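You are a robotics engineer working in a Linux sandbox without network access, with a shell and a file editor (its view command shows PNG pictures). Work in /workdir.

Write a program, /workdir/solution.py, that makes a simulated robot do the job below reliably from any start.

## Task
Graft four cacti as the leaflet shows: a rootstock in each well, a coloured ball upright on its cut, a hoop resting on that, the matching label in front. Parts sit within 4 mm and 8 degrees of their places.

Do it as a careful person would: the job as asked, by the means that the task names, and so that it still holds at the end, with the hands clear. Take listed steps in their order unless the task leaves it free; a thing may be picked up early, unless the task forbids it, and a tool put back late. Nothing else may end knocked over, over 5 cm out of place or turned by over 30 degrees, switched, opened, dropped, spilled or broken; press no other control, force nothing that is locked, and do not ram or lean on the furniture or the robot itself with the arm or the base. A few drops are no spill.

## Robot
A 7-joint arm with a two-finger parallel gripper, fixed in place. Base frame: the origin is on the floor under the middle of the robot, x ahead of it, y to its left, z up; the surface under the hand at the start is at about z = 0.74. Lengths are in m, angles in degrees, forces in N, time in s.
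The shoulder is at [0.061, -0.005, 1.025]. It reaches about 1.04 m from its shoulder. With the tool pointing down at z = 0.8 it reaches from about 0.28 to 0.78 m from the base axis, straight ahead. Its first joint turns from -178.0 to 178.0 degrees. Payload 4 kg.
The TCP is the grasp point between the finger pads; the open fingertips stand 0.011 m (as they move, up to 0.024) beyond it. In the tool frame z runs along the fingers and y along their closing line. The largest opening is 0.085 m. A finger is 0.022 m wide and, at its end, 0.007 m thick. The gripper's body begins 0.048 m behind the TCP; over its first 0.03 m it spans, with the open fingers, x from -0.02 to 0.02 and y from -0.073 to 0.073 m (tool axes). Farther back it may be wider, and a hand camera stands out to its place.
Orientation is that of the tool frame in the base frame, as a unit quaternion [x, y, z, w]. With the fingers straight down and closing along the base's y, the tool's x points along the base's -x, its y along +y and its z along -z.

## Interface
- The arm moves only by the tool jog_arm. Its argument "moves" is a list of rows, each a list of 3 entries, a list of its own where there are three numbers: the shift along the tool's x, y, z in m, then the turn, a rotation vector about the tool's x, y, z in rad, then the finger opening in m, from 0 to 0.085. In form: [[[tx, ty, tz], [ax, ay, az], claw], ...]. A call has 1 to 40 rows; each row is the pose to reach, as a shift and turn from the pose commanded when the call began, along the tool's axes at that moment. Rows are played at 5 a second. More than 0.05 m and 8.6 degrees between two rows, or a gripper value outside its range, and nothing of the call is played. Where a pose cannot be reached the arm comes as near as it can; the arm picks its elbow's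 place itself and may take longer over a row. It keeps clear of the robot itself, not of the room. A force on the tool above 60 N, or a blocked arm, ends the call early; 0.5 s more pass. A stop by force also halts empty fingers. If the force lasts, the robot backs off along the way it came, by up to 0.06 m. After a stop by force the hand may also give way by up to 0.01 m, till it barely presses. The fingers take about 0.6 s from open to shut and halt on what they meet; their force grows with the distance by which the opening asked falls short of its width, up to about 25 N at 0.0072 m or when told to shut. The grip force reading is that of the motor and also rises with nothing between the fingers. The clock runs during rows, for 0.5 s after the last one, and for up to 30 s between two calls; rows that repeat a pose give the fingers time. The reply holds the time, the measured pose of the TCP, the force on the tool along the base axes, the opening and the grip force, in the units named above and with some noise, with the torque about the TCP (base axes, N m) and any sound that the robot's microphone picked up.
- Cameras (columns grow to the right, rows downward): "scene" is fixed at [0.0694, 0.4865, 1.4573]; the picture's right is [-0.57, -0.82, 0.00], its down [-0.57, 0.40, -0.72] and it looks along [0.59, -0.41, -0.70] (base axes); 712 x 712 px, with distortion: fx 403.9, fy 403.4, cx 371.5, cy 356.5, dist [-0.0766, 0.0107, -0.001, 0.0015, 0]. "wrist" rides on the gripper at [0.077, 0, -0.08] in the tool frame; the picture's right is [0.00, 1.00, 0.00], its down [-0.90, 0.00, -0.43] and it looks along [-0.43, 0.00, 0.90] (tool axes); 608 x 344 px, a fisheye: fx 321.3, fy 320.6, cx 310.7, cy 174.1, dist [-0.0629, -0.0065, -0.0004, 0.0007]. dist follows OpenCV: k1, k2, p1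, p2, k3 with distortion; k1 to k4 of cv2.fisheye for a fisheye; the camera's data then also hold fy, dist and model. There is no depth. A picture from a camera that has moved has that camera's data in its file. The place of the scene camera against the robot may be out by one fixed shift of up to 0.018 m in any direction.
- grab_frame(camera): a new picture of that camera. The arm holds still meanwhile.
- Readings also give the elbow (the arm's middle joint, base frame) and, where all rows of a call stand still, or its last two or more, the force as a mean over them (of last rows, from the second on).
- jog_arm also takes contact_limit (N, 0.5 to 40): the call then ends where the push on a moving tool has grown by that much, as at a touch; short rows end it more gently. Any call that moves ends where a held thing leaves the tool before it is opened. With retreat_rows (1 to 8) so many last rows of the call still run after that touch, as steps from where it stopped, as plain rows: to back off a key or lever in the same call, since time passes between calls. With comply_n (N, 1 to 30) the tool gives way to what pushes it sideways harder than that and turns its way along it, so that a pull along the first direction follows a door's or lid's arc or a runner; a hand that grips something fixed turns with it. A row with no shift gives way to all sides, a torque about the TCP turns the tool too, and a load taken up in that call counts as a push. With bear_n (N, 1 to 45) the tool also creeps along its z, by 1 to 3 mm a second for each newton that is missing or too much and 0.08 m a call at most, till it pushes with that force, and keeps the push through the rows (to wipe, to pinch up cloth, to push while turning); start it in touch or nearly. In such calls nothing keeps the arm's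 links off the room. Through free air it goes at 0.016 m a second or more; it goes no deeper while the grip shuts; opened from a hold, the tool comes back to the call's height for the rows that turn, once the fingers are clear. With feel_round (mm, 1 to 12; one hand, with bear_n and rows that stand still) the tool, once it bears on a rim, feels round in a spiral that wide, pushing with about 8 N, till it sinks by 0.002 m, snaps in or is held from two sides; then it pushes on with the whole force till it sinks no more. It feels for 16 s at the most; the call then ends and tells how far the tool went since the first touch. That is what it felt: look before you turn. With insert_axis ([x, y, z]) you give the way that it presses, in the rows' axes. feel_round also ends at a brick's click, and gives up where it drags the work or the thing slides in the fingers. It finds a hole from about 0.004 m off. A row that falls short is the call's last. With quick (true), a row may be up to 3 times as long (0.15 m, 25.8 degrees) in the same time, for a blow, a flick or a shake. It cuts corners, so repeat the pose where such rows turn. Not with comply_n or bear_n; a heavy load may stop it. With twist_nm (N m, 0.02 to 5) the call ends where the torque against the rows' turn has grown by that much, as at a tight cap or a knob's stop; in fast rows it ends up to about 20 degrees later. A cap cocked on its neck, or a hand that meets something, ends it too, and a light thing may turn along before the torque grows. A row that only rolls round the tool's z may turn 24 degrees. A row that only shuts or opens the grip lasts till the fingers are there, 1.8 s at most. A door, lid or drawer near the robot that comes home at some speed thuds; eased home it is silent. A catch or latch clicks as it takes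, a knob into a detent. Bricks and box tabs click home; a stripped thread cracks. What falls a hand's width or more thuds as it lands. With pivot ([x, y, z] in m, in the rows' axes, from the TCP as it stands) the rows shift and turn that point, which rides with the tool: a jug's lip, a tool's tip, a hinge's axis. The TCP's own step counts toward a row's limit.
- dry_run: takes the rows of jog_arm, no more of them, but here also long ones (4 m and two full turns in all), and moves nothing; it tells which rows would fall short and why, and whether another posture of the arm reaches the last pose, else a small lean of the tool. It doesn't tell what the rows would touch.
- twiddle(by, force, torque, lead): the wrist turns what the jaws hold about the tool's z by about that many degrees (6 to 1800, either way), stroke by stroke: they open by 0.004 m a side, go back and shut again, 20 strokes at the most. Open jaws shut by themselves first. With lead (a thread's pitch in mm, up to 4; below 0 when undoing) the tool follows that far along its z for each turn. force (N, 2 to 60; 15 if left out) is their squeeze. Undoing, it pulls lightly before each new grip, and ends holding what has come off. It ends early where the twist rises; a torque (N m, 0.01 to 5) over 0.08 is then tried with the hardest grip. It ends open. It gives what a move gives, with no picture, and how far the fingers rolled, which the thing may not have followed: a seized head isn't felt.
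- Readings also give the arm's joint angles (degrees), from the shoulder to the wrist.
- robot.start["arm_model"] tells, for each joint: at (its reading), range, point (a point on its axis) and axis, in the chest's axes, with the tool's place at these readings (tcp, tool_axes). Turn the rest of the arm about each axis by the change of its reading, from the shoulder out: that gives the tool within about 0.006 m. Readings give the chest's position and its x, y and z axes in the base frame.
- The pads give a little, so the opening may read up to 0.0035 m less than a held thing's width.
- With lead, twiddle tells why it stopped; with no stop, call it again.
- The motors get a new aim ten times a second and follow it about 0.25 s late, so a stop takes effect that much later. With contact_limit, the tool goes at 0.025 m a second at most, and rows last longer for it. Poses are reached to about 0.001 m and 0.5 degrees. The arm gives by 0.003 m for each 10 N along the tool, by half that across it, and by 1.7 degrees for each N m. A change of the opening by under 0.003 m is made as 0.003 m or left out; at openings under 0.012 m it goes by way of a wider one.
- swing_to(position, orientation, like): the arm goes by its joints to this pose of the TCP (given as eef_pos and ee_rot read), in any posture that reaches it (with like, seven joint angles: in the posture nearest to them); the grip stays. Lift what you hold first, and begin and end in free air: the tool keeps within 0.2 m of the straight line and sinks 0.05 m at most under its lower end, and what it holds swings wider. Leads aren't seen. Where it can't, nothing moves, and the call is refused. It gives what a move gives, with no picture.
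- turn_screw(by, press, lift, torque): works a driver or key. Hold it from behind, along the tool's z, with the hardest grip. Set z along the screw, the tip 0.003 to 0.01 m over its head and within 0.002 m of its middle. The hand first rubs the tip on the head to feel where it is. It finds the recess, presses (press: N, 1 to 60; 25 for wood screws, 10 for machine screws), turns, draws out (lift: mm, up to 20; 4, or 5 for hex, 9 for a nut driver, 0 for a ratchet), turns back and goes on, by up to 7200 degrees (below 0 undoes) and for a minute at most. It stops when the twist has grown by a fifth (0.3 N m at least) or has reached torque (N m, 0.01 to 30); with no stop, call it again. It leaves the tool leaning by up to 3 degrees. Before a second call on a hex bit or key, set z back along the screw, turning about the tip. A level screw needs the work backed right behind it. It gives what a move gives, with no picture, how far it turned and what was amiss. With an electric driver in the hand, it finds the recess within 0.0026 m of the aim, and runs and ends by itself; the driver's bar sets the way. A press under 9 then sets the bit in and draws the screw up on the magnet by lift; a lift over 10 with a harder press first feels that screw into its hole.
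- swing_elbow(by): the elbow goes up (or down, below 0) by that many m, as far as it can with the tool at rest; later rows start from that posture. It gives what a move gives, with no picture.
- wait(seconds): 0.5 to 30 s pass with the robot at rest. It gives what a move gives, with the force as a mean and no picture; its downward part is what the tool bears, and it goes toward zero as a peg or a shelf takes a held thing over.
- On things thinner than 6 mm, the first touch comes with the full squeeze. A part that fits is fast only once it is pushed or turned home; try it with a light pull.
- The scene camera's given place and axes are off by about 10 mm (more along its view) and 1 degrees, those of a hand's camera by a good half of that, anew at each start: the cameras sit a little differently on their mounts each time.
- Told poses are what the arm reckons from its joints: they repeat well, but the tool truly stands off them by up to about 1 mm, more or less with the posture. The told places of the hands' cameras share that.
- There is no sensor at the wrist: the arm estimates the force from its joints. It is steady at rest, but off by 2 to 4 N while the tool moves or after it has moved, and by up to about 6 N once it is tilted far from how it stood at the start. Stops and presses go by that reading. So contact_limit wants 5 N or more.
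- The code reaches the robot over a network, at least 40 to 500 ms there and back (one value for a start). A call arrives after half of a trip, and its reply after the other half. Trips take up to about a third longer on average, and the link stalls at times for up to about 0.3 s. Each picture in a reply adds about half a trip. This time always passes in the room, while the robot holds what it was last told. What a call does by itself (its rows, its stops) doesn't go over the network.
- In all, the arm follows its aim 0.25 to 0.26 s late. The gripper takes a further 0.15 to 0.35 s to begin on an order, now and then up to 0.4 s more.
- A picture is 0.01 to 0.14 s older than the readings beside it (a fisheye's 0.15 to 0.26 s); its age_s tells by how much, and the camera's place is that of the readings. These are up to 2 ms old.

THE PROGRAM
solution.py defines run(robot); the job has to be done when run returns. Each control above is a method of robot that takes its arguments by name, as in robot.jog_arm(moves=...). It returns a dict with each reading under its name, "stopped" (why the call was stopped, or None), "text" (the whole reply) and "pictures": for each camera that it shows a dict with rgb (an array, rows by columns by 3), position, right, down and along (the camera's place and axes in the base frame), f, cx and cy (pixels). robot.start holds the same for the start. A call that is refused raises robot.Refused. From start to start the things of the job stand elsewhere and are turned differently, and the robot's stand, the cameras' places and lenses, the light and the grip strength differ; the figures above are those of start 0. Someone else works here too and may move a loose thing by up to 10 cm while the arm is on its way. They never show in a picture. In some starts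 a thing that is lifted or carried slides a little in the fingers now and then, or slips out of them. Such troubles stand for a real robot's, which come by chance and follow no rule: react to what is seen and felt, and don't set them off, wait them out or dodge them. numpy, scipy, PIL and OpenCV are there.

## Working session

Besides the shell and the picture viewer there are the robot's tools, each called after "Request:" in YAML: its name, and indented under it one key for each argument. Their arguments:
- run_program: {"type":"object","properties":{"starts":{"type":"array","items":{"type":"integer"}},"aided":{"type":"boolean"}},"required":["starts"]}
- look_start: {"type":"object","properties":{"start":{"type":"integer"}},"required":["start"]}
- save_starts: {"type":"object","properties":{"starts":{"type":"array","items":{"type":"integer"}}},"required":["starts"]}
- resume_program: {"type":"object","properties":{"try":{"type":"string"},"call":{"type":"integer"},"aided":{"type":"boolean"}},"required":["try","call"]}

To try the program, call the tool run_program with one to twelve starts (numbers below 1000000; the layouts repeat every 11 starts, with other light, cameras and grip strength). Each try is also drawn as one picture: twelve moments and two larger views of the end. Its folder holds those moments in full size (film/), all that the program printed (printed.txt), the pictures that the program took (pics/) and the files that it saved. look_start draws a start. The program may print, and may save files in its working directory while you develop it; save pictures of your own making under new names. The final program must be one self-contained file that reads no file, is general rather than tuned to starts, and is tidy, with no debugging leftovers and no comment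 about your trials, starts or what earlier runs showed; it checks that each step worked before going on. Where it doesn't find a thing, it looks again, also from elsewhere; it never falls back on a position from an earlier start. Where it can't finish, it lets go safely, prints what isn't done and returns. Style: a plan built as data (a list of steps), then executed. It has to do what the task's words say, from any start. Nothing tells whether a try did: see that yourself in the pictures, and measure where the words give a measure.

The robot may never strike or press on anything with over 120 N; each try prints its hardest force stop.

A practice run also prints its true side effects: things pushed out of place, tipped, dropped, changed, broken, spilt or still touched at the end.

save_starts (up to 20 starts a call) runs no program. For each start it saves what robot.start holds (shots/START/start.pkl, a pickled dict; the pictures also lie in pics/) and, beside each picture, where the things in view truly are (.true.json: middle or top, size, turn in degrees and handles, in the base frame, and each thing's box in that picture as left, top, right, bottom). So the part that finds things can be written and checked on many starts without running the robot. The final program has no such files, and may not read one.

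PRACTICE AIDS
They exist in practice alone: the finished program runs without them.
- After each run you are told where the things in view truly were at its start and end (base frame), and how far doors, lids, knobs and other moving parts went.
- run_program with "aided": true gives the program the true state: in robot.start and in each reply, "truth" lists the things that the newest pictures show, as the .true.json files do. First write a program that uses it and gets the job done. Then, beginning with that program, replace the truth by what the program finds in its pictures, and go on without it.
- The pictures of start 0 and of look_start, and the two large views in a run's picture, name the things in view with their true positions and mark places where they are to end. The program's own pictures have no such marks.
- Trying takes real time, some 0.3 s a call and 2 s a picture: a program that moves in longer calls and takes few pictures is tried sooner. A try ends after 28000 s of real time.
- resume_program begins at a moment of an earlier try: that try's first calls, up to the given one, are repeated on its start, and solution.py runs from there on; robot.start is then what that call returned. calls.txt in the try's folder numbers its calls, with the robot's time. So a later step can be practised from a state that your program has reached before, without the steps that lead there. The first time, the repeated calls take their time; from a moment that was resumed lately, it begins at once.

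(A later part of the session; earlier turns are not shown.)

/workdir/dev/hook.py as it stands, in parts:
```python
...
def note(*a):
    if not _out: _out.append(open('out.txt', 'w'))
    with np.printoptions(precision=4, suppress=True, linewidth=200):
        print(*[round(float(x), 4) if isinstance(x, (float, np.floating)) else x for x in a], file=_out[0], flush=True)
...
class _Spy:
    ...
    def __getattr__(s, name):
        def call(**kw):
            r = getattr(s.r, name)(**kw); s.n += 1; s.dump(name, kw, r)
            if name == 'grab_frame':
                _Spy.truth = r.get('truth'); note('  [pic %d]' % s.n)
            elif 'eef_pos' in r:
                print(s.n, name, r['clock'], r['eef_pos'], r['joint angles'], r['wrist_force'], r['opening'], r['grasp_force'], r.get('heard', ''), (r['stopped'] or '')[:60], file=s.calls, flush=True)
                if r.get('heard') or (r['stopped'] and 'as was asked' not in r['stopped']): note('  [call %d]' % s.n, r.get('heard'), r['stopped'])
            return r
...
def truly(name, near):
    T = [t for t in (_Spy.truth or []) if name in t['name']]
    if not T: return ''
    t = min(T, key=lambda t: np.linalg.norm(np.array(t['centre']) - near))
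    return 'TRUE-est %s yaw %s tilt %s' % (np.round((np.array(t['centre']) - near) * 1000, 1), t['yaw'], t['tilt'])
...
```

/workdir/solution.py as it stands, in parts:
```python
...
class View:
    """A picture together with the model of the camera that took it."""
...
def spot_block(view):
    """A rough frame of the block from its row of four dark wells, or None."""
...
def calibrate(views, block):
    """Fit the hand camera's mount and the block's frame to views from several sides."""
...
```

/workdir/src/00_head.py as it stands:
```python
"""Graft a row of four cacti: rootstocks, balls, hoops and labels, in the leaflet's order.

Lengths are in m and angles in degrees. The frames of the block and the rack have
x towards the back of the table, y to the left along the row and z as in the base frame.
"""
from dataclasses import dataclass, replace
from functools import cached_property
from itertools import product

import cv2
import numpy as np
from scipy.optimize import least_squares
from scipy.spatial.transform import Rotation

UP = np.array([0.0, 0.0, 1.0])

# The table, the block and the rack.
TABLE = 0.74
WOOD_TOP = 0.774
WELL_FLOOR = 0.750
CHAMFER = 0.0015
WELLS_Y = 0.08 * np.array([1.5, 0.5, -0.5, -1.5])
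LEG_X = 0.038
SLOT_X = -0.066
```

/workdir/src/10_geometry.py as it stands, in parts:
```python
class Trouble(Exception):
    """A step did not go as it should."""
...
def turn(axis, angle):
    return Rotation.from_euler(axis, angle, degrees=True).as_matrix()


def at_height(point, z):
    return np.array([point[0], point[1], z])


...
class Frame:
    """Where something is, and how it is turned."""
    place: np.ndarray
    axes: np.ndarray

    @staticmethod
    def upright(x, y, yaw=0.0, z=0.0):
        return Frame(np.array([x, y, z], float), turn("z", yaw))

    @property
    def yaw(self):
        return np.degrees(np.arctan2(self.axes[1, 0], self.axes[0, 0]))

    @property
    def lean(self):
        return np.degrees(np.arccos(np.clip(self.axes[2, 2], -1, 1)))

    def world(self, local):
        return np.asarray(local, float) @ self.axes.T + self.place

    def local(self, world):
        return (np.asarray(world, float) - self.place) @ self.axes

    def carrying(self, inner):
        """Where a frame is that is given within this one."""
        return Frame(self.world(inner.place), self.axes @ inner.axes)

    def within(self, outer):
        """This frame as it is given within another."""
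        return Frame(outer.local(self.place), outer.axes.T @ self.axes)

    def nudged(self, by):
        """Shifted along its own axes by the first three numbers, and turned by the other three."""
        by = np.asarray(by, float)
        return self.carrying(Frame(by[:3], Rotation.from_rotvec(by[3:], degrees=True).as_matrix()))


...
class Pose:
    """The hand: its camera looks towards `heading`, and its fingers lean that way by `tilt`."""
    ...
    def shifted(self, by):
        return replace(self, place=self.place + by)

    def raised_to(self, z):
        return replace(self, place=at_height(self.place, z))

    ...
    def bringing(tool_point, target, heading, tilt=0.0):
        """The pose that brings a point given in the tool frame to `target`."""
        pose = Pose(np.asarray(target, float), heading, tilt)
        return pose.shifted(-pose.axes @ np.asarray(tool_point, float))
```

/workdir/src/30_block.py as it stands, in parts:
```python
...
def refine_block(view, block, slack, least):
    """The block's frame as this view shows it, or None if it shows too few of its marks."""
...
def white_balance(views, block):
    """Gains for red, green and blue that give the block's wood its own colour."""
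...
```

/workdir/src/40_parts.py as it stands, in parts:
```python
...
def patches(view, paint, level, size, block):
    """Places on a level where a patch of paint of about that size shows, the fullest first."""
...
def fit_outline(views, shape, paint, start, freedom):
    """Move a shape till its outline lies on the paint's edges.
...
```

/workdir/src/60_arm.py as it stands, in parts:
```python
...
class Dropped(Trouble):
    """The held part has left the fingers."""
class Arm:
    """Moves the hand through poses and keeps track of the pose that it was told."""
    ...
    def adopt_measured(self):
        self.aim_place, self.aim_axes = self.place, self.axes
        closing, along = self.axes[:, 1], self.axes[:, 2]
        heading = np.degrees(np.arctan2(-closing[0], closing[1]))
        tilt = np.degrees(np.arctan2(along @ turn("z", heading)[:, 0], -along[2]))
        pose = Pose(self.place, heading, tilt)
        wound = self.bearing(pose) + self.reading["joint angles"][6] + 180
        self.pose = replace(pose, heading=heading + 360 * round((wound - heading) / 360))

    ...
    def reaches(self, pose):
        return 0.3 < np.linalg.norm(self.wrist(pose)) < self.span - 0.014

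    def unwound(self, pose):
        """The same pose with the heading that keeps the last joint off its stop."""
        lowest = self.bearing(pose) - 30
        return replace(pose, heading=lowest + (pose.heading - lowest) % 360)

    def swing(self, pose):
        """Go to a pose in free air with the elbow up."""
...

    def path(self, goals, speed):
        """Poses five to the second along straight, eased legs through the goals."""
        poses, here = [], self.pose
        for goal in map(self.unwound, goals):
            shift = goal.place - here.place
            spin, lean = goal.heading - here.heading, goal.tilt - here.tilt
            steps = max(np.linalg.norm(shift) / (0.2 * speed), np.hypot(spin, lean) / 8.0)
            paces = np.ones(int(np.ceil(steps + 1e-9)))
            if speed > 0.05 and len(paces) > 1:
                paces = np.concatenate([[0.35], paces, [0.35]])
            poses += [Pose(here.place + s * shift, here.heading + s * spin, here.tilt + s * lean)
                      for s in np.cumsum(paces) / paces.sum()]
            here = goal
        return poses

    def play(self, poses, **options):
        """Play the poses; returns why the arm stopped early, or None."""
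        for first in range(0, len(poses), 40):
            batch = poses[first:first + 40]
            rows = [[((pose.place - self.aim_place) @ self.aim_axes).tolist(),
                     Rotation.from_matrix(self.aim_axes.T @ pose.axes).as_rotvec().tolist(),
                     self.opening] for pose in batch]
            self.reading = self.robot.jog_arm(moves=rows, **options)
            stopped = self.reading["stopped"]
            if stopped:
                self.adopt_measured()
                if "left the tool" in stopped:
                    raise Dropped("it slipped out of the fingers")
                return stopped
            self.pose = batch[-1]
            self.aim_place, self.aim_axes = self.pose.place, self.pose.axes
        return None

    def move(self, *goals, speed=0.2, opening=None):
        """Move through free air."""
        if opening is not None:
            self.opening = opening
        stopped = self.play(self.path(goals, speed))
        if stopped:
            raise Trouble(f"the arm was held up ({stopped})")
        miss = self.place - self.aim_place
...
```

```bash
cd /workdir && python3 - <<'E'
s=open('src/00_head.py').read()
s=s.replace('WOOD_TOP = 0.774','WOOD_TOP = 0.776')
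s=s.replace('UP = np','ORDER = ("red", "yellow", "pink", "orange")  # the leaflet\'s row, from left to right\nUP = np')
open('src/00_head.py','w').write(s)
s=open('src/60_arm.py').read()
a=s.index('    def path(')
s=s[:a]+'''    def path(self, goals, speed):
        """Frames five to the second along straight, eased legs through the goals."""
        frames, here = [], self.pose
        for goal in goals:
            shift, spin = goal.place - here.place, goal.heading - here.heading
            lean = goal.leaning - here.leaning
            steps = max(np.linalg.norm(shift) / (0.2 * speed), np.linalg.norm([*lean, spin]) / 7.5)
            paces = np.ones(int(np.ceil(steps + 1e-9)))
            if speed > 0.05 and len(paces) > 1:
                paces = np.concatenate([[0.35], paces, [0.35]])
            for s in np.cumsum(paces) / paces.sum():
                leaning = Rotation.from_rotvec(here.leaning + s * lean, degrees=True).as_matrix()
                upright = Pose(here.place + s * shift, here.heading + s * spin)
                frames.append(Frame(upright.place, leaning @ upright.axes))
            here = goal
        return frames + frames[-1:]

    def play(self, goals, speed, **options):
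        """Go through the goals; returns why the arm stopped early, or None."""
        goals = [self.unwound(goal) for goal in goals]
        frames = self.path(goals, speed)
        for first in range(0, len(frames), 40):
            batch = frames[first:first + 40]
            rows = [[row.place.tolist(), Rotation.from_matrix(row.axes).as_rotvec().tolist(),
                     self.opening] for row in (frame.within(self.aim) for frame in batch)]
            self.reading = self.robot.jog_arm(moves=rows, **options)
            stopped = self.reading["stopped"]
            if stopped:
                self.adopt_measured()
                if "left the tool" in stopped:
                    raise Dropped("it slipped out of the fingers")
                return stopped
            self.aim = batch[-1]
        self.pose = goals[-1]
        return None

    def move(self, *goals, speed=0.2, opening=None):
        """Move through free air."""
        if opening is not None:
            self.opening = opening
        stopped = self.play(goals, speed)
        if stopped:
            raise Trouble(f"the arm was held up ({stopped})")
        miss = self.hand.within(self.aim)
        twist = Rotation.from_matrix(miss.axes).as_rotvec(degrees=True)
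        if np.linalg.norm(miss.place) > 0.008 or np.linalg.norm(twist) > 2.5:
            self.adopt_measured()
            raise Trouble("a pose is out of reach")
        self.aim = self.aim.nudged(0.5 * np.append(miss.place, twist))

    def feel_to(self, goal, speed=0.025, force=6.0):
        """Move gently; tells whether the hand met something on its way."""
        return self.play([goal], speed, contact_limit=force) is not None

    def set_fingers(self, opening):
        """Open or shut the fingers; returns the opening that they come to."""
        self.opening = opening
        self.play([self.pose] * 4, 0.05)
        return self.reading["opening"]
'''
a=s.index('    @property\n    def place'); b=s.index('        heading = np.degrees(np.arctan2(-closing')
s=s[:a]+'''    @property
    def hand(self):
        """The tool frame as measured."""
        axes = Rotation.from_quat(self.reading["ee_rot"]).as_matrix()
        return Frame(np.array(self.reading["eef_pos"], float), axes)

    def adopt_measured(self):
        self.aim = self.hand
        _, closing, along = self.aim.axes.T
'''+s[b:]
s=s.replace('Pose(self.place, heading, tilt)','Pose(self.aim.place, heading, tilt)')
open('src/60_arm.py','w').write(s)
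s=open('src/10_geometry.py').read()
s=s.replace('''    @property
    def frame(self):''','''    @property
    def leaning(self):
        """The tilt as a rotation vector."""
        return -self.tilt * self.axes[:, 1]

    @property
    def frame(self):''')
open('src/10_geometry.py','w').write(s)
E
cat > src/50_hand.py <<'E'

# ---------------------------------------------------------------- room for the hand

FINGER_HALF = 0.011


def fingertip(opening):
    """How far the fingers reach beyond the TCP."""
    return np.interp(opening, [0.013, 0.03, 0.05, 0.07, 0.085], [0.0244, 0.0237, 0.0213, 0.0163, 0.0111])


def hand_points(opening):
    """Points that fill the hand and its camera, in the tool frame."""
    half, tip = opening / 2, fingertip(opening)
    boxes = [((-FINGER_HALF, FINGER_HALF), (half, half + 0.013), (tip - 0.036, tip)),
             ((-0.014, 0.014), (half, half + 0.030), (tip - 0.060, tip - 0.036)),
             ((-0.020, 0.020), (0.0, 0.073), (-0.080, -0.048)),
             ((-0.040, 0.040), (0.0, 0.045), (-0.120, -0.080)),
             ((-0.070, -0.040), (0.0, 0.030), (-0.130, -0.100)),
             ((0.055, 0.100), (0.0, 0.022), (-0.120, -0.070))]
    points = np.concatenate([box(*(np.linspace(low, high, 2 + int((high - low) / 0.012))
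                                   for low, high in sides)) for sides in boxes])
    return np.concatenate([points, points * [1, -1, 1]])


@dataclass(frozen=True)
class Obstacle:
    """An upright post or slab with round corners."""
    frame: Frame
    top: float
    radius: float = 0.0
    half_sides: tuple = (0.0, 0.0)

    def distance(self, points):
        beside = np.maximum(abs(self.frame.local(points)[:, :2]) - self.half_sides, 0)
        return np.maximum(np.linalg.norm(beside, axis=1) - self.radius, points[:, 2] - self.top).min()
E
cat > src/70_bench.py <<'E'

# ---------------------------------------------------------------- the bench

TRAVEL = 0.94

# Hand poses in the block's frame, as x, y, z, heading and tilt.
CALIBRATION_LOOKS = [(0.0, 0.0, 0.87, 15, 5), (-0.02, 0.0, 0.88, 90, 0), (-0.04, 0.0, 0.87, 180, 0),
                     (-0.02, 0.02, 0.89, 270, 10), (-0.02, 0.0, 0.93, 120, -15),
                     (-0.02, -0.02, 0.93, 10, 20)]


class Bench:
    """The robot, and what it has learnt about its camera and the block."""

    def __init__(self, robot):
        self.robot = robot
        self.arm = Arm(robot)
        self.mount, self.balance = np.zeros(6), np.ones(3)
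        self.block = None

    def picture(self, camera="wrist"):
        return self.robot.grab_frame(camera=camera)["pictures"][camera]

    def look(self):
        return View(self.picture(), self.mount, self.balance)

    def pose(self, x, y, z, heading, tilt):
        return Pose(self.block.world([x, y, z]), self.block.yaw + heading, tilt)

    def travel(self, goal, height=TRAVEL, **options):
        """Go up, across and down to a pose."""
        here = self.arm.pose
        corners = [pose.raised_to(height) for pose in (here, goal) if pose.place[2] < height - 0.002]
        self.arm.move(*corners, goal, **options)

    def looks(self, stations):
        """Views from each of the stations that the arm can reach."""
        for station in stations:
            if self.arm.reaches(self.pose(*station)):
                self.travel(self.pose(*station), opening=0.085)
                yield self.look()

    def block_sightings(self):
        """Pictures that may show the block, the handiest first."""
        yield self.picture("scene")
        yield self.picture()
        for bearing in (-15, -55, 25, -90, 60):
            self.arm.swing(Pose(turn("z", bearing) @ [0.5, 0, 1.05], bearing + 20, 10))
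            yield self.picture()

    def survey(self):
        """Find the block, and calibrate the hand camera on it."""
        for picture in self.block_sightings():
            self.block = spot_block(View(picture))
            if self.block and self.arm.reaches(self.pose(-0.02, 0, 1.0, 20, 0)):
                self.arm.swing(self.pose(-0.02, 0, 1.0, 20, 0))
                views = [View(self.picture())]
                self.block = spot_block(views[0])
                self.block = self.block and refine_block(views[0], self.block, 0.015, 6)
                if self.block:
                    break
        else:
            raise Trouble("the block is not found")
        for station in CALIBRATION_LOOKS:
            self.arm.move(self.pose(*station), opening=0.085)
            views.append(View(self.picture()))
        self.mount, self.block = calibrate(views, self.block)
        self.balance = white_balance(views, self.block)

    def fixtures(self):
        """The block and the brackets that hold it."""
        middle = self.block.nudged([-0.0125, 0, 0, 0, 0, 0])
        return [Obstacle(middle, WOOD_TOP, half_sides=(0.0675, 0.165)),
                Obstacle(middle, TABLE + 0.005, half_sides=(0.012, 0.187))]

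    def roomiest(self, poses, opening, obstacles, rise):
        """Of the poses within reach, the one that leaves the hand most room and leans least."""
        hand = hand_points(opening)

        def worth(pose):
            points = pose.frame.world(hand)
            room = min(obstacle.distance(points) for obstacle in obstacles + self.fixtures())
            behind = (points - pose.place) @ self.block.axes[:, 0] - 0.5 * (points[:, 2] - TABLE)
            winding = abs(self.arm.unwound(pose).heading - self.arm.bearing(pose) - 80)
            return (min(room, 0.004) + 0.3 * min(room, 0.015) - 0.2 * max(behind.max() - 0.03, 0)
                    - 5e-5 * abs(pose.tilt) - 1e-5 * winding)

        poses = [p for p in poses if self.arm.reaches(p) and self.arm.reaches(p.raised_to(rise))]
        if not poses:
            raise Trouble("it is out of reach")
        return max(poses, key=worth)
E
cat > src/80_steps.py <<'E'

# ---------------------------------------------------------------- the steps

SHIFTS = (0.02, 0.02, 0, 0, 0, 0)
SHIFTS_AND_TURNS = (0.02, 0.02, 0, 0, 0, 5)


def apart(a, b):
    return np.linalg.norm((a.place - b.place)[:2])


@dataclass
class Step:
    well: int
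    colour: str

    def __str__(self):
        return f"{self.noun.format(self.colour)} at well {self.well + 1}"

    def seat(self, block):
        return block.nudged([self.seat_x, WELLS_Y[self.well], self.seat_z, 0, 0, 0])

    def fit(self, view, guess, freedom=None):
        frame, support = fit_outline([view], self.shape, self.paint, guess, freedom or self.freedom)
        note('   fit', frame, support, 'moved', (frame.place - guess.place) * 1000, truly(self.key, frame.world([0, 0, self.mid])))  # DEV
        return frame if support > self.least_support else None

    def spot(self, bench, view):
        """The parts of this kind that the view shows in their store."""
        found = []
        for place in patches(view, self.patch_paint, self.patch_level, self.patch_size, bench.block):
            if abs(bench.block.local(place)[1]) < 0.165 and abs(bench.block.local(place)[0]) < 0.08:
                continue
            guess = Frame.upright(*place[:2], bench.block.yaw, self.store_z)
            frame, support = fit_outline([view], self.shape, self.paint, guess, self.freedom)
            if support > self.least_support and all(apart(frame, other) > 0.02 for other in found):
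                found.append(frame)
        return found

    def find(self, bench):
        found = []
        for count, view in enumerate(bench.looks(self.stations), 1):
            found += [f for f in self.spot(bench, view) if all(apart(f, o) > 0.02 for o in found)]
            if found and count >= self.least_looks:
                note('  found', found)  # DEV
                return found
        raise Trouble("it is not found")

    def take(self, bench, part, grasp):
        arm = bench.arm
        if arm.feel_to(grasp):
            raise Trouble("something is in the fingers' way")
        part = self.fit(bench.look(), part) or part
        width = arm.set_fingers(max(self.shape.width - self.squeeze, 0.0))
        note('  width', width, arm.reading['grasp_force'])  # DEV
        if not -0.004 < width - self.shape.width < 0.003:
            raise Trouble("the fingers did not close on it")
        part = self.fit(bench.look(), part) or part
        held = part.within(arm.hand)
        note('  held', held.place * 1000)  # DEV
        return held


SUPPLY_LOOKS = [(-0.02, 0.29, 0.98, 25, 8), (0.04, 0.27, 0.97, 60, 10), (-0.10, 0.30, 0.98, 100, 0),
                (0.12, 0.30, 0.95, 30, 30), (-0.05, 0.45, 0.98, 70, 10), (0.08, 0.05, 0.98, 15, 20),
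                (-0.14, 0.05, 0.98, 30, 0)]


class Rootstock(Step):
    noun, key, mid = "the rootstock", 'root', 0.0
    shape, paint, freedom, least_support = POT, CLAY, SHIFTS, 0.36
    patch_paint, patch_level, patch_size = GREEN, 0.812, (0.022, 0.022)
    store_z, seat_x, seat_z = TABLE + POT.foot, 0.0, WELL_FLOOR + POT.foot
    stations, least_looks, squeeze = SUPPLY_LOOKS, 2, 0.006

    def do(self, bench):
        arm = bench.arm
        pot, *others = sorted(self.find(bench), key=lambda f: np.linalg.norm(f.place[:2]))
        obstacles = [o for f in others for o in (Obstacle(f, 0.785, 0.025), Obstacle(f, 0.83, 0.018))]
        grip = [0, 0, 0.009]
        grasp = bench.roomiest([Pose.bringing(grip, pot.place, h, t) for h in range(0, 360, 10)
                                for t in (0, 10, 20, 26, 32, -10, -20, -26, -32)], 0.066, obstacles, 0.915)
        note('  grasp', grasp)
        bench.travel(grasp.raised_to(0.87), 0.915, opening=0.066)
        pot = self.fit(bench.look(), pot)
        if pot is None:
            raise Trouble("it has been moved")
        held = self.take(bench, pot, Pose.bringing(grip, pot.place, grasp.heading, grasp.tilt))
        seat = self.seat(bench.block)
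        others = [bench.block.nudged([0, y, 0, 0, 0, 0]) for y in WELLS_Y[:self.well]]
        obstacles = [o for f in others for o in (Obstacle(f, 0.795, 0.025), Obstacle(f, 0.84, 0.018))]
        goal = bench.roomiest([Pose.bringing(grip, seat.place, h, grasp.tilt) for h in range(0, 360, 10)],
                              0.064, obstacles, 0.915)
        note('  goal', goal)
        arm.move(arm.pose.raised_to(0.915), speed=0.1)
        self.fit(bench.look(), arm.hand.carrying(held), (0.005, 0.005, 0.005, 5, 5, 0))
        bench.travel(goal.shifted(0.04 * UP), 0.915, speed=0.15)
        view = bench.look()
        pot = self.fit(view, arm.hand.carrying(held), (0.005, 0.005, 0.005, 5, 5, 0))
        note('  block', refine_block(view, bench.block, 0.005, 2))
        goal = Pose.bringing(held.place * [1, 0, 1], seat.place, goal.heading, goal.tilt)
        arm.move(goal.shifted(0.034 * UP), speed=0.05)
        met = arm.feel_to(goal.shifted(0.005 * UP), 0.015) or arm.feel_to(goal.shifted(-0.003 * UP), 0.005)
        note('  met', met, (arm.hand.place - goal.place) * 1000)
        arm.set_fingers(0.064)
        arm.move(arm.pose.raised_to(0.88), speed=0.1)
        self.fit(bench.look(), seat)


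class Ball(Step):
    noun, mid = "the {} ball", 0.002
    shape, freedom, least_support = BALL, SHIFTS, 0.55
    patch_level, patch_size = 0.753, (0.024, 0.024)
    store_z, seat_x, seat_z = TABLE + BALL.foot, 0.0, 0.84 + BALL.foot
    stations, least_looks, squeeze = SUPPLY_LOOKS[2:] + SUPPLY_LOOKS[:2], 1, 0.005
    paint = patch_paint = property(lambda self: COLOURS[self.colour])
    key = property(lambda self: self.colour + ' cactus')

    def do(self, bench):
        arm = bench.arm
        ball = self.find(bench)[0]
        bench.travel(Pose(at_height(ball.place, TRAVEL), bench.block.yaw + 90))
        view = bench.look()
        obstacles = [Obstacle(f, 0.766, 0.015) for colour in ORDER for f in Ball(0, colour).spot(bench, view)
                     if apart(f, ball) > 0.02]
        grip = [0, 0, 0.016]
        grasp = bench.roomiest([Pose.bringing(grip, ball.place, h) for h in range(0, 360, 10)], 0.044, obstacles, 0.91)
        note('  grasp', grasp, len(obstacles))
        bench.travel(grasp.raised_to(0.81), 0.91, opening=0.044)
        ball = self.fit(bench.look(), ball)
        if ball is None:
            raise Trouble("it has been moved")
        held = self.take(bench, ball, Pose.bringing(grip, ball.place, grasp.heading, grasp.tilt))
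        seat = self.seat(bench.block)
        goal = Pose.bringing(held.place * [1, 0, 1], seat.place, bench.block.yaw + 60)
        arm.move(arm.pose.raised_to(0.91), speed=0.1)
        self.fit(bench.look(), arm.hand.carrying(held))
        bench.travel(goal.shifted(0.02 * UP), 0.91, speed=0.15)
        view = bench.look()
        self.fit(view, arm.hand.carrying(held))
        note('  block', refine_block(view, bench.block, 0.005, 2))
        met = arm.feel_to(goal.shifted(0.006 * UP), 0.015, 5) or arm.feel_to(goal.shifted(-0.001 * UP), 0.004, 5)
        note('  met', met, (arm.hand.place - goal.place) * 1000)
        arm.set_fingers(0.044)
        arm.move(arm.pose.raised_to(0.91), speed=0.05)
        self.fit(bench.look(), seat)


RACK_LOOKS = [(-0.05, -0.33, 0.96, 0, 20), (-0.02, -0.33, 0.99, 0, 10), (-0.08, -0.28, 0.95, -10, 25),
              (-0.08, -0.38, 0.95, 15, 25)]


class Hoop(Step):
    noun, key, mid = "the hoop", 'hoop', -0.062
    shape, paint, freedom, least_support = HOOP, BLUE, SHIFTS_AND_TURNS, 0.5
    patch_paint, patch_level, patch_size = BLUE, 0.874, (0.09, 0.014)
    store_z, seat_x, seat_z = 0.874, 0.0, 0.878
    stations, least_looks, squeeze = RACK_LOOKS, 1, 0.014

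    def do(self, bench):
        arm = bench.arm
        hoop = max(self.find(bench), key=lambda f: bench.block.local(f.place)[1])

        def grasp_at(hoop, tilt):
            tip = hoop.world([-0.005, 0, -0.0035 + 0.0035 * np.tan(np.radians(tilt))])
            return Pose.bringing([0, 0, fingertip(HOOP.width)], tip, hoop.yaw, tilt)

        tilt = next(t for t in range(10, 45, 3) if arm.reaches(grasp_at(hoop, t).shifted(0.05 * UP)))
        bench.travel(grasp_at(hoop, tilt).shifted(0.03 * UP), opening=0.03)
        hoop = self.fit(bench.look(), hoop)
        note('  tilt', tilt)
        held = self.take(bench, hoop, grasp_at(hoop, tilt))
        seat = self.seat(bench.block)
        goal = Pose.bringing(held.place * [1, 0, 1], seat.place, bench.block.yaw, tilt)
        arm.move(arm.pose.shifted(0.045 * UP), speed=0.04)
        self.fit(bench.look(), arm.hand.carrying(held))
        beside = bench.block.local(arm.pose.place)
        arm.move(replace(arm.pose, place=bench.block.world([beside[0], -0.21, beside[2]])), speed=0.1)
        self.fit(bench.look(), arm.hand.carrying(held))
        bench.travel(goal.shifted(0.04 * UP), goal.place[2] + 0.06, speed=0.1)
        view = bench.look()
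        self.fit(view, arm.hand.carrying(held))
        block = refine_block(view, bench.block, 0.005, 2)
        note('  block', block)
        goal = Pose.bringing(held.place * [1, 0, 1], self.seat(block or bench.block).place, bench.block.yaw, tilt)
        for dx, dy in ((0, 0), (2.5, 0), (-2.5, 0), (0, 2.5), (0, -2.5)):
            aim = goal.shifted(bench.block.axes @ [dx / 1000, dy / 1000, 0])
            arm.move(aim.shifted(0.033 * UP), speed=0.04)
            met = arm.feel_to(aim.shifted(0.02 * UP), 0.005) or arm.feel_to(aim.shifted(0.001 * UP), 0.01)
            note('  met', met, (arm.hand.place - aim.place) * 1000, arm.reading['wrist_force'])
            self.fit(bench.look(), arm.hand.carrying(held))
            if arm.hand.place[2] < aim.place[2] + 0.018:
                break
        else:
            raise Trouble("its legs do not find the holes")
        arm.set_fingers(0.03)
        arm.move(arm.pose.raised_to(0.95), speed=0.05)
        self.fit(bench.look(), seat)


class Label(Step):
    noun, mid = "the {} label", -0.02
    shape, freedom, least_support = LABEL, SHIFTS_AND_TURNS, 0.4
    patch_level, patch_size = 0.802, (0.008, 0.032)
    store_z, seat_x, seat_z = 0.802, SLOT_X, 0.802
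    stations, least_looks, squeeze = RACK_LOOKS, 1, 0.014
    paint = patch_paint = property(lambda self: COLOURS[self.colour])
    key = property(lambda self: self.colour + ' plant')

    def do(self, bench):
        arm = bench.arm
        label = self.find(bench)[0]
        label = Frame.upright(*label.place[:2], bench.block.yaw, label.place[2])

        def grasp_at(label):
            return Pose.bringing([0, 0, fingertip(0)], label.world([0, 0.013, 0.001]), label.yaw - 90, 19)

        grasp = grasp_at(label)
        front = -0.045 * bench.block.axes[:, 0]
        bench.travel(grasp.shifted(front + 0.022 * UP), opening=0.013)
        label = self.fit(bench.look(), label, SHIFTS) or label
        grasp = grasp_at(label)
        note('  met', arm.feel_to(grasp.shifted(0.022 * UP)))
        held = self.take(bench, label, grasp)
        arm.move(arm.pose.shifted(0.036 * UP), speed=0.04)
        bench.look()
        seat = self.seat(bench.block)
        goal = grasp_at(seat)
        arm.move(arm.pose.shifted(front + 0.03 * UP), goal.shifted(front + 0.066 * UP), goal.shifted(0.04 * UP), speed=0.1)
        view = bench.look()
        block = refine_block(view, bench.block, 0.005, 2)
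        note('  block', block)
        for dx, dy in ((0, 0), (2.5, 0), (-2.5, 0), (0, 3), (0, -3)):
            aim = goal.shifted(bench.block.axes @ [dx / 1000, dy / 1000, 0])
            arm.move(aim.shifted(0.031 * UP), speed=0.04)
            met = arm.feel_to(aim.shifted(0.018 * UP), 0.005) or arm.feel_to(aim.shifted(0.002 * UP), 0.01)
            note('  met', met, (arm.hand.place - aim.place) * 1000, arm.reading['wrist_force'])
            self.fit(bench.look(), arm.hand.carrying(held))
            if arm.hand.place[2] < aim.place[2] + 0.015:
                break
        else:
            raise Trouble("its stake does not find the slot")
        arm.set_fingers(0.013)
        arm.move(arm.pose.shifted(0.022 * UP), arm.pose.shifted(0.03 * UP + front), speed=0.05)
        self.fit(bench.look(), seat)
E
cat > src/90_run.py <<'E'

# ---------------------------------------------------------------- the plan

PLAN = [kind(well, colour) for kind in (Rootstock, Ball, Hoop, Label)
        for well, colour in enumerate(ORDER)]


def run(robot):
    bench = Bench(robot)
    bench.survey()
    for step in PLAN:
        note('==', step)  # DEV
        for _ in range(3):
            try:
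                step.do(bench)
                break
            except Trouble as trouble:
                note('  TROUBLE', trouble)  # DEV
                bench.look()
                bench.arm.set_fingers(min(bench.arm.reading["opening"] + 0.014, 0.085))
                bench.arm.play([bench.arm.pose.raised_to(max(0.92, bench.arm.pose.place[2]))], 0.1)
                bench.arm.adopt_measured()
                bench.look()
E
cat > dev/build.sh <<'E'
#!/bin/sh
# dev build: all sources + hook (+ optional extra files before the hook)
cd /workdir && cat src/*.py "$@" dev/hook.py > solution.py && python3 -c "import solution"
E
chmod +x dev/build.sh
cat > dev/touch.py <<'E'
_survey = Bench.survey
def _s(self):
    _survey(self); arm = self.arm
    for x, z in ((-0.02, 0.776), (-0.12, 0.74)):
        self.travel(self.pose(x, 0, z + 0.031, 10, 0), 0.87, opening=0.0)
        arm.feel_to(arm.pose.shifted(-0.014 * UP), 0.003)
        r = self.robot.wait(seconds=0.5)
        note('TOUCH', z, r['eef_pos'][2] - 0.0244, r['wrist_force'])
    arm.move(arm.pose.raised_to(0.9))
Bench.survey = _s
E
dev/build.sh dev/touch.py
```

```text
(no output)
```

Request:
run_program:
  starts: [0]
  aided: true

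```text
start 0: the program ran to its end; ended at 680 s after 387 calls; force stops 0; side effects: none; picture: runs/009_start0/film.png
truly, at the start (base frame, m): potted rootstock middle [0.776, -0.052, 0.785], turned -69.0 degrees; red cactus ball middle [0.553, 0.107, 0.753], turned -122.0 degrees; grafting hoop middle [0.553, -0.415, 0.812], turned -13.0 degrees; red plant label middle [0.455, -0.442, 0.782], turned -103.0 degrees; potted rootstock middle [0.714, 0.206, 0.785], turned -80.0 degrees; yellow cactus ball middle [0.619, 0.06, 0.753], turned -114.0 degrees; grafting hoop middle [0.542, -0.464, 0.812], turned -13.0 degrees; yellow plant label middle [0.432, -0.539, 0.782], turned -103.0 degrees; potted rootstock middle [0.782, 0.088, 0.785], turned -95.0 degrees; pink cactus ball middle [0.577, 0.167, 0.753], turned -79.0 degrees; grafting hoop middle [0.53, -0.513, 0.812], turned -13.0 degrees; pink plant label middle [0.466, -0.393, 0.782], turned -103.0 degrees; potted rootstock middle [0.842, 0.152, 0.785], turned -110.0 degrees; orange cactus ball middle [0.538, 0.05, 0.753], turned -127.0 degrees; grafting hoop middle [0.519, -0.561, 0.812], turned -13.0 degrees; orange plant label middle [0.443, -0.49, 0.782], turned -103.0 degrees
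truly, at the end (base frame, m): potted rootstock middle [0.616, -0.12, 0.795], turned -59.0 degrees; red cactus ball middle [0.634, -0.042, 0.853], turned -105.0 degrees; grafting hoop middle [0.636, -0.042, 0.818], turned -13.0 degrees; red plant label middle [0.57, -0.026, 0.788], turned -103.0 degrees; potted rootstock middle [0.635, -0.04, 0.795], turned -103.0 degrees; yellow cactus ball middle [0.615, -0.121, 0.853], turned -146.0 degrees; grafting hoop middle [0.617, -0.121, 0.818], turned -13.0 degrees; yellow plant label middle [0.552, -0.105, 0.788], turned -103.0 degrees; potted rootstock middle [0.598, -0.199, 0.795], turned -106.0 degrees; pink cactus ball middle [0.598, -0.198, 0.853], turned -62.0 degrees; grafting hoop middle [0.598, -0.199, 0.818], turned -13.0 degrees; pink plant label middle [0.535, -0.183, 0.788], turned -103.0 degrees; potted rootstock middle [0.58, -0.277, 0.795], turned -101.0 degrees; orange cactus ball middle [0.58, -0.277, 0.853], turned -71.0 degrees; grafting hoop middle [0.581, -0.276, 0.818], turned -13.0 degrees; orange plant label middle [0.516, -0.261, 0.788], turned -103.0 degrees
```

```bash
cd /workdir && grep -v '\[pic' runs/009_start0/out.txt | awk '/^== /{n++} n==0||n==1||n==4||n==5||n==9||n==12||n==13||n==14' | sed -E 's/([0-9]\.[0-9])[0-9]{3}([] ])/\1\2/g; s/  +/ /g' | cut -c1-170
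```

```text
calib [ 1. -4.6 -2.5] [-0.23 0.06 0.2 ] F(0.6 -0.1 0.0 y-13.0 l0.0) [12, 10, 6, 12, 6, 11, 9] 0.2429
TOUCH 0.776 0.7 [-0.2, -0.5, -1.7]
TOUCH 0.74 0.7 [0.8, 1.4, -0.4]
== the rootstock at well 1
 found [F(0.8 0.1 0.7 y-13.0 l0.0), F(0.7 0.0 0.7 y-13.0 l0.0), F(0.7 0.2 0.7 y-13.0 l0.0), F(0.7 -0.0 0.7 y-13.0 l0.0)]
 grasp P(0.7 0.2 0.7 h100.0 t0.0)
 fit F(0.7 0.2 0.7 y-13.0 l0.0) 0.0 moved [0. 0. 0.] TRUE-est [-51.8 -18.7 0. ] yaw -83.0 tilt 0
 TROUBLE it has been moved
 found [F(0.8 0.1 0.7 y-13.0 l0.0), F(0.6 0.1 0.7 y-13.0 l0.0), F(0.7 0.0 0.7 y-13.0 l0.0), F(0.7 -0.0 0.7 y-13.0 l0.0)]
 grasp P(0.6 0.1 0.7 h100.0 t0.0)
 fit F(0.6 0.1 0.7 y-13.0 l0.0) 0.5 moved [1.7 0.1 0. ] TRUE-est [0.6 1.5 0. ] yaw -83.0 tilt 0
 fit F(0.6 0.1 0.7 y-13.0 l0.0) 0.3 moved [-0.3 -1.0 0. ] TRUE-est [0.9 2.6 0. ] yaw -83.0 tilt 0
 width 0.0 18.8
 fit F(0.6 0.1 0.7 y-13.0 l0.0) 0.4 moved [0.3 0.3 0. ] TRUE-est [0.6 2.3 0. ] yaw -83.0 tilt 0
 held [0.4 0.7 9.7]
 goal P(0.6 -0.0 0.8 h80.0 t0.0)
 fit F(0.6 0.1 0.9 y-13.2 l5.2) 0.5 moved [-0.0 2.6 -3.0] TRUE-est [ 1.1 -1.2 3.1] yaw -83.0 tilt 0
 fit F(0.6 -0.0 0.8 y-32.8 l2.9) 0.625 moved [ 0.7 0.3 -0.0] TRUE-est [ 0.8 1.5 -0.3] yaw -102.0 tilt 0
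 block F(0.6 -0.1 0.0 y-13.1 l0.0)
 met False [ 0.5 -0.4 -0.0]
 fit F(0.6 -0.0 0.7 y-13.0 l0.0) 0.4 moved [ 0.522 -0.0 0. ] TRUE-est [0.8 1.3 0. ] yaw -103.0 tilt 0
== the rootstock at well 4
 found [F(0.8 0.1 0.7 y-13.0 l0.0)]
 grasp P(0.8 0.1 0.7 h30.0 t20.0)
 fit F(0.8 0.1 0.7 y-13.0 l0.0) 0.525 moved [-1.2 -0.6 0. ] TRUE-est [2.5 0.1 0. ] yaw -110.0 tilt 0
 fit F(0.8 0.1 0.7 y-13.0 l0.0) 0.5 moved [1.8 1.4 0. ] TRUE-est [ 0.7 -1.3 0. ] yaw -110.0 tilt 0
 width 0.0 19.2
 fit F(0.8 0.1 0.7 y-13.0 l0.0) 0.5 moved [ 0.7 -0.4 0. ] TRUE-est [-0.1 -0.8 0. ] yaw -110.0 tilt 0
 held [-2.3 0.398 10.4]
 goal P(0.5 -0.2 0.8 h40.0 t20.0)
 fit F(0.8 0.1 0.9 y-13.2 l6.8) 0.5 moved [-2.4 -1.0 -1.1] TRUE-est [ 2.5 -0. 0.8] yaw -110.0 tilt 0
 fit F(0.5 -0.2 0.8 y-3.2 l5.9) 0.5 moved [-2.8 -2.2 -0.4] TRUE-est [2.9 0.8 0. ] yaw -101.0 tilt 1
 block F(0.6 -0.1 0.0 y-13.0 l0.0)
 met False [ 0.3 -0.975 -0.1]
 fit F(0.5 -0.2 0.7 y-13.0 l0.0) 0.4 moved [-2.6 -2.54 0. ] TRUE-est [3. 0.7 0. ] yaw -101.0 tilt 0
== the red ball at well 1
 found [F(0.5 0.1 0.7 y-13.0 l0.0)]
 grasp P(0.5 0.1 0.7 h30.0 t0.0) 3
 fit F(0.5 0.1 0.7 y-13.0 l0.0) 0.8 moved [0.164 0.318 0. ] TRUE-est [ 0. -0. 0.] yaw -122.0 tilt 0
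 fit F(0.5 0.1 0.7 y-13.0 l0.0) 0.75 moved [-0.0 0.5 0. ] TRUE-est [ 0. -0.6 0. ] yaw -122.0 tilt 0
 width 0.03 11.6
 fit F(0.5 0.1 0.7 y-13.0 l0.0) 0.75 moved [-0.0 0.0 0. ] TRUE-est [ 0.1 -0.6 0. ] yaw -122.0 tilt 0
 held [ 0.2 0.2 16.201 ]
 fit F(0.5 0.1 0.8 y-13.0 l0.0) 0.7 moved [0.3 0.1 0. ] TRUE-est [ 0. -0.5 0.4] yaw -122.0 tilt 0
 fit F(0.6 -0.0 0.8 y4.1 l0.5) 0.7 moved [ 0.3 0.7 -0.003 ] TRUE-est [-0.1 -1.6 0.4] yaw -105.0 tilt 0
 block F(0.6 -0.1 0.0 y-13.1 l0.0)
 met False [-0.2 0.7 -0.201 ]
 fit F(0.6 -0.0 0.8 y-13.0 l0.0) 0.8 moved [-0.4 0.5 0. ] TRUE-est [ 0.8 -1.3 0. ] yaw -105.0 tilt 0
== the hoop at well 1
 found [F(0.5 -0.5 0.8 y-13.4 l0.0), F(0.5 -0.5 0.8 y-13.3 l0.0), F(0.5 -0.4 0.8 y-12.9 l0.0), F(0.5 -0.4 0.8 y-13.0 l0.0)]
 fit F(0.5 -0.4 0.8 y-13.2 l0.0) 0.85 moved [ 1.2 -0.1 0. ] TRUE-est [0.8 0.7 0. ] yaw -13.0 tilt 2
 tilt 10
 fit F(0.5 -0.4 0.8 y-13.2 l0.0) 0.9 moved [-0.3 -0.2 0. ] TRUE-est [1.1 1. 0. ] yaw -13.0 tilt 2
 width 0.016 24.5
 fit F(0.5 -0.4 0.8 y-13.0 l0.0) 0.9 moved [0.0 0.5 0. ] TRUE-est [1.1 0.4 0. ] yaw -13.0 tilt 2
 held [-4.507 0.3 22.8]
 fit F(0.5 -0.4 0.9 y-12.8 l0.0) 0.9 moved [-0.0 0.163 0. ] TRUE-est [ 1.1 -0.1 0. ] yaw -13.0 tilt 2
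 fit F(0.5 -0.3 0.9 y-13.5 l0.5) 0.9 moved [-0.4 -0.1 0.0] TRUE-est [ 2.2 0.8 -0.2] yaw -13.0 tilt 1
 fit F(0.6 -0.0 0.9 y-12.8 l0.2) 0.8 moved [-0.1 -0.0 0.0] TRUE-est [2. 1. 0.6] yaw -13.0 tilt 1
 block F(0.6 -0.1 0.0 y-13.0 l0.0)
 met True [ 0.2 -0.1 27.9] [-0.7, 0.0, -1.1]
 fit F(0.6 -0.0 0.9 y-12.8 l0.1) 0.9 moved [-0.1 0.1 -0.0] TRUE-est [ 2.1 -0. -0. ] yaw -13.0 tilt 1
 met False [-0.5 -0.2 1.9] [-1.5, -0.7, 1.5]
 fit F(0.6 -0.0 0.8 y-13.1 l0.3) 0.8 moved [ 0.0 0.2 -0.0] TRUE-est [ 0.6 -0.3 0. ] yaw -13.0 tilt 1
 fit F(0.6 -0.0 0.8 y-12.9 l0.0) 0.7 moved [ 2.8 -0.74 0. ] TRUE-est [-0.5 0.1 2. ] yaw -13.0 tilt 1
== the hoop at well 4
 found [F(0.5 -0.5 0.8 y-13.3 l0.0)]
 fit F(0.5 -0.5 0.8 y-13.2 l0.0) 0.8 moved [ 0.5 -1.6 0. ] TRUE-est [0.8 1.1 0. ] yaw -13.0 tilt 2
 tilt 10
 fit F(0.5 -0.5 0.8 y-13.2 l0.0) 0.9 moved [-0.0 -0.0 0. ] TRUE-est [0.9 1.2 0. ] yaw -13.0 tilt 2
 width 0.016 25.0
 fit F(0.5 -0.5 0.8 y-13.1 l0.0) 0.9 moved [0.0 0.0 0. ] TRUE-est [0.8 1.1 0. ] yaw -13.0 tilt 2
 held [-5.6 0.4 21.9]
 fit F(0.5 -0.5 0.9 y-13.0 l0.2) 0.9 moved [ 0.6 -0.2 -0.0] TRUE-est [ 0.2 0.5 -0.2] yaw -13.0 tilt 2
 fit F(0.5 -0.3 0.9 y-13.2 l0.6) 0.9 moved [ 0.0 -0.0 0.0] TRUE-est [ 1.3 0.1 -0.2] yaw -13.0 tilt 1
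 fit F(0.5 -0.2 0.9 y-12.9 l0.4) 0.9 moved [ 0.2 -0.1 0.0] TRUE-est [1.1 0.3 0.1] yaw -13.0 tilt 1
 block F(0.6 -0.1 0.0 y-13.0 l0.0)
 met False [-0.1 -0.2 2.0] [0.8, 0.4, 1.5]
 fit F(0.5 -0.2 0.8 y-12.6 l0.3) 0.85 moved [-0.2 0.0 -0.0] TRUE-est [ 1.5 -1.5 -0. ] yaw -13.0 tilt 0
 fit F(0.5 -0.2 0.8 y-12.7 l0.0) 0.8 moved [0.7 0.6 0. ] TRUE-est [ 0.7 -1.5 2. ] yaw -13.0 tilt 0
== the red label at well 1
 found [F(0.4 -0.4 0.8 y-13.3 l0.0)]
 fit F(0.4 -0.4 0.8 y-13.0 l0.0) 0.6 moved [ 0.2 -0.2 0. ] TRUE-est [ 0.3 -0.9 0. ] yaw -103.0 tilt 0
 met False
 fit F(0.4 -0.4 0.8 y-12.9 l0.0) 0.4 moved [ -4.1 -16.9 0. ] TRUE-est [ 4.4 16.1 0. ] yaw -103.0 tilt 0
 width 0.0 19.4
 fit F(0.4 -0.4 0.8 y-12.6 l0.0) 0.4 moved [1.9 3.7 0. ] TRUE-est [ 2.5 12.3 0. ] yaw -103.0 tilt 1
 held [-24.201 0.0 34.047 ]
 block None
 met True [0.6 0.0 6.5] [-0.9, -0.7, 1.9]
 fit F(0.5 -0.0 0.8 y-11.4 l0.3) 0.3 moved [-0.6 -2.471 0.002 ] TRUE-est [ 4.3 14.7 -0.3] yaw -103.0 tilt 0
 fit F(0.5 -0.0 0.8 y-13.6 l0.0) 0.6 moved [ 0.461 -6.1 0. ] TRUE-est [0.1 6.6 6. ] yaw -103.0 tilt 1
== the yellow label at well 2
 found [F(0.4 -0.5 0.8 y-13.6 l0.0)]
 fit F(0.4 -0.5 0.8 y-13.0 l0.0) 0.6 moved [-0.5 1.3 0. ] TRUE-est [ 0.4 -2. 0. ] yaw -103.0 tilt 0
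 met False
 fit F(0.4 -0.5 0.8 y-13.0 l0.0) 0.35 moved [ 0.5 -0.1 0. ] TRUE-est [-0.2 -1.9 0. ] yaw -103.0 tilt 0
 width 0.0 19.1
 fit F(0.4 -0.5 0.8 y-16.5 l0.0) 0.1 moved [0.7 2.4 0. ] TRUE-est [-1.4 -4.5 0. ] yaw -103.0 tilt 0
 held [-11.4 0.4 29.3]
 block None
 met True [0.2 0.1 5.7] [0.0, -0.3, 1.0]
 fit F(0.5 -0.0 0.8 y-13.2 l0.1) 0.525 moved [ 1.7 10.9 -0.0] TRUE-est [ -2. -12.2 0.2] yaw -103.0 tilt 0
 fit F(0.5 -0.1 0.8 y-13.1 l0.0) 0.6 moved [ 0.9 -7.4 0. ] TRUE-est [-0.3 6.9 6. ] yaw -103.0 tilt 0
```

View /workdir/runs/009_start0/film.png

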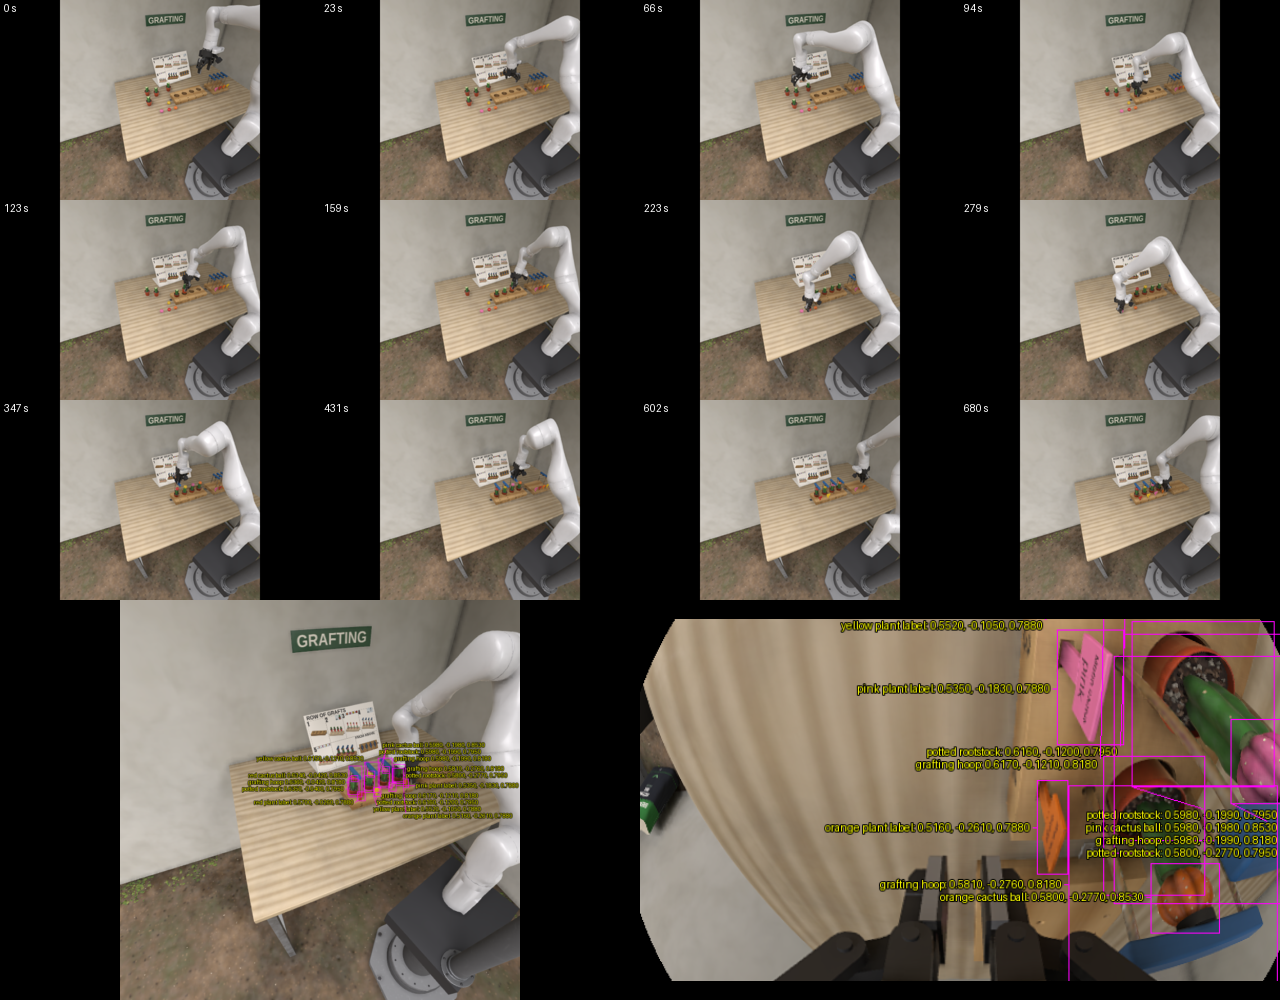

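```bash
cd /workdir && git init -q 2>/dev/null; printf 'runs\nshots\nv\npics\nstart0\n__pycache__\n*.pkl\n' > .gitignore; git add -A >/dev/null 2>&1; git -c user.name=me -c user.email=me@x commit -qm "first full pipeline" 2>&1 | tail -1; grep -E 'TOUCH|TROUBLE|call ' runs/009_start0/out.txt; awk '/^== /{n++} n>=9' runs/009_start0/out.txt | grep -E '==|met|pic' | tr '\n' ' ' | sed 's/  */ /g; s/==/\n/g; s/\[pic //g'
```

```text
bash: line 99: git: command not found
TOUCH 0.776 0.7757 [-0.2, -0.5, -1.7]
TOUCH 0.74 0.7397 [0.8, 1.4, -0.4]
  TROUBLE it has been moved

 the hoop at well 1 191] 193] 195] 197] 199] 201] 203] met True [ 0.2349 -0.1874 27.9789] [-0.7, 0.0, -1.1] 206] met False [-0.5008 -0.2239 1.9789] [-1.5, -0.7, 1.5] 210] 213] 
 the hoop at well 2 215] 217] 219] 221] 223] 225] 227] met True [ 0.4318 -0.1862 27.8932] [-1.2, -1.0, 1.5] 230] met True [-0.2039 -0.5228 28.1932] [0.4, -0.4, -0.2] 233] met True [ 0.1675 -0.3496 27.7932] [-0.9, 0.0, 0.0] 236] met True [ 0.4684 0.0781 27.9932] [-0.7, -1.4, 0.0] 239] met False [-0.2048 0.0495 2.0932] [-0.2, -0.4, 2.2] 243] 246] 
 the hoop at well 3 248] 250] 252] 254] 256] 258] 260] met True [ 0.093 -0.1539 27.7929] [-0.5, -1.3, 0.4] 263] met True [ 0.1573 -0.4905 27.9929] [0.3, -1.6, 0.3] 266] met True [ 0.4286 0.0827 27.8929] [-0.5, -0.3, 0.6] 269] met True [-0.1705 -0.5896 28.0929] [-0.4, 0.9, 0.9] 272] met False [-0.1436 0.5818 1.9929] [1.2, -0.6, 2.0] 276] 279] 
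 the hoop at well 4 281] 283] 285] 287] 289] 291] 293] met False [-0.1045 -0.2212 2.0323] [0.8, 0.4, 1.5] 297] 300] 
 the red label at well 1 302] 305] met False 308] 310] 312] 314] met True [0.6887 0.0385 6.5293] [-0.9, -0.7, 1.9] 318] 321] 
 the yellow label at well 2 324] 327] met False 330] 332] 334] 336] met True [0.2178 0.1805 5.7293] [0.0, -0.3, 1.0] 340] 343] 
 the pink label at well 3 346] 349] met False 352] 354] 356] 358] met True [ 1.5469 -0.2776 6.3293] [-0.7, 0.5, 0.8] 362] 365] 
 the orange label at well 4 368] 371] met False 374] 376] 378] 380] met True [0.8761 0.3644 6.4293] [0.7, 0.3, -0.3] 384] 387] 
```

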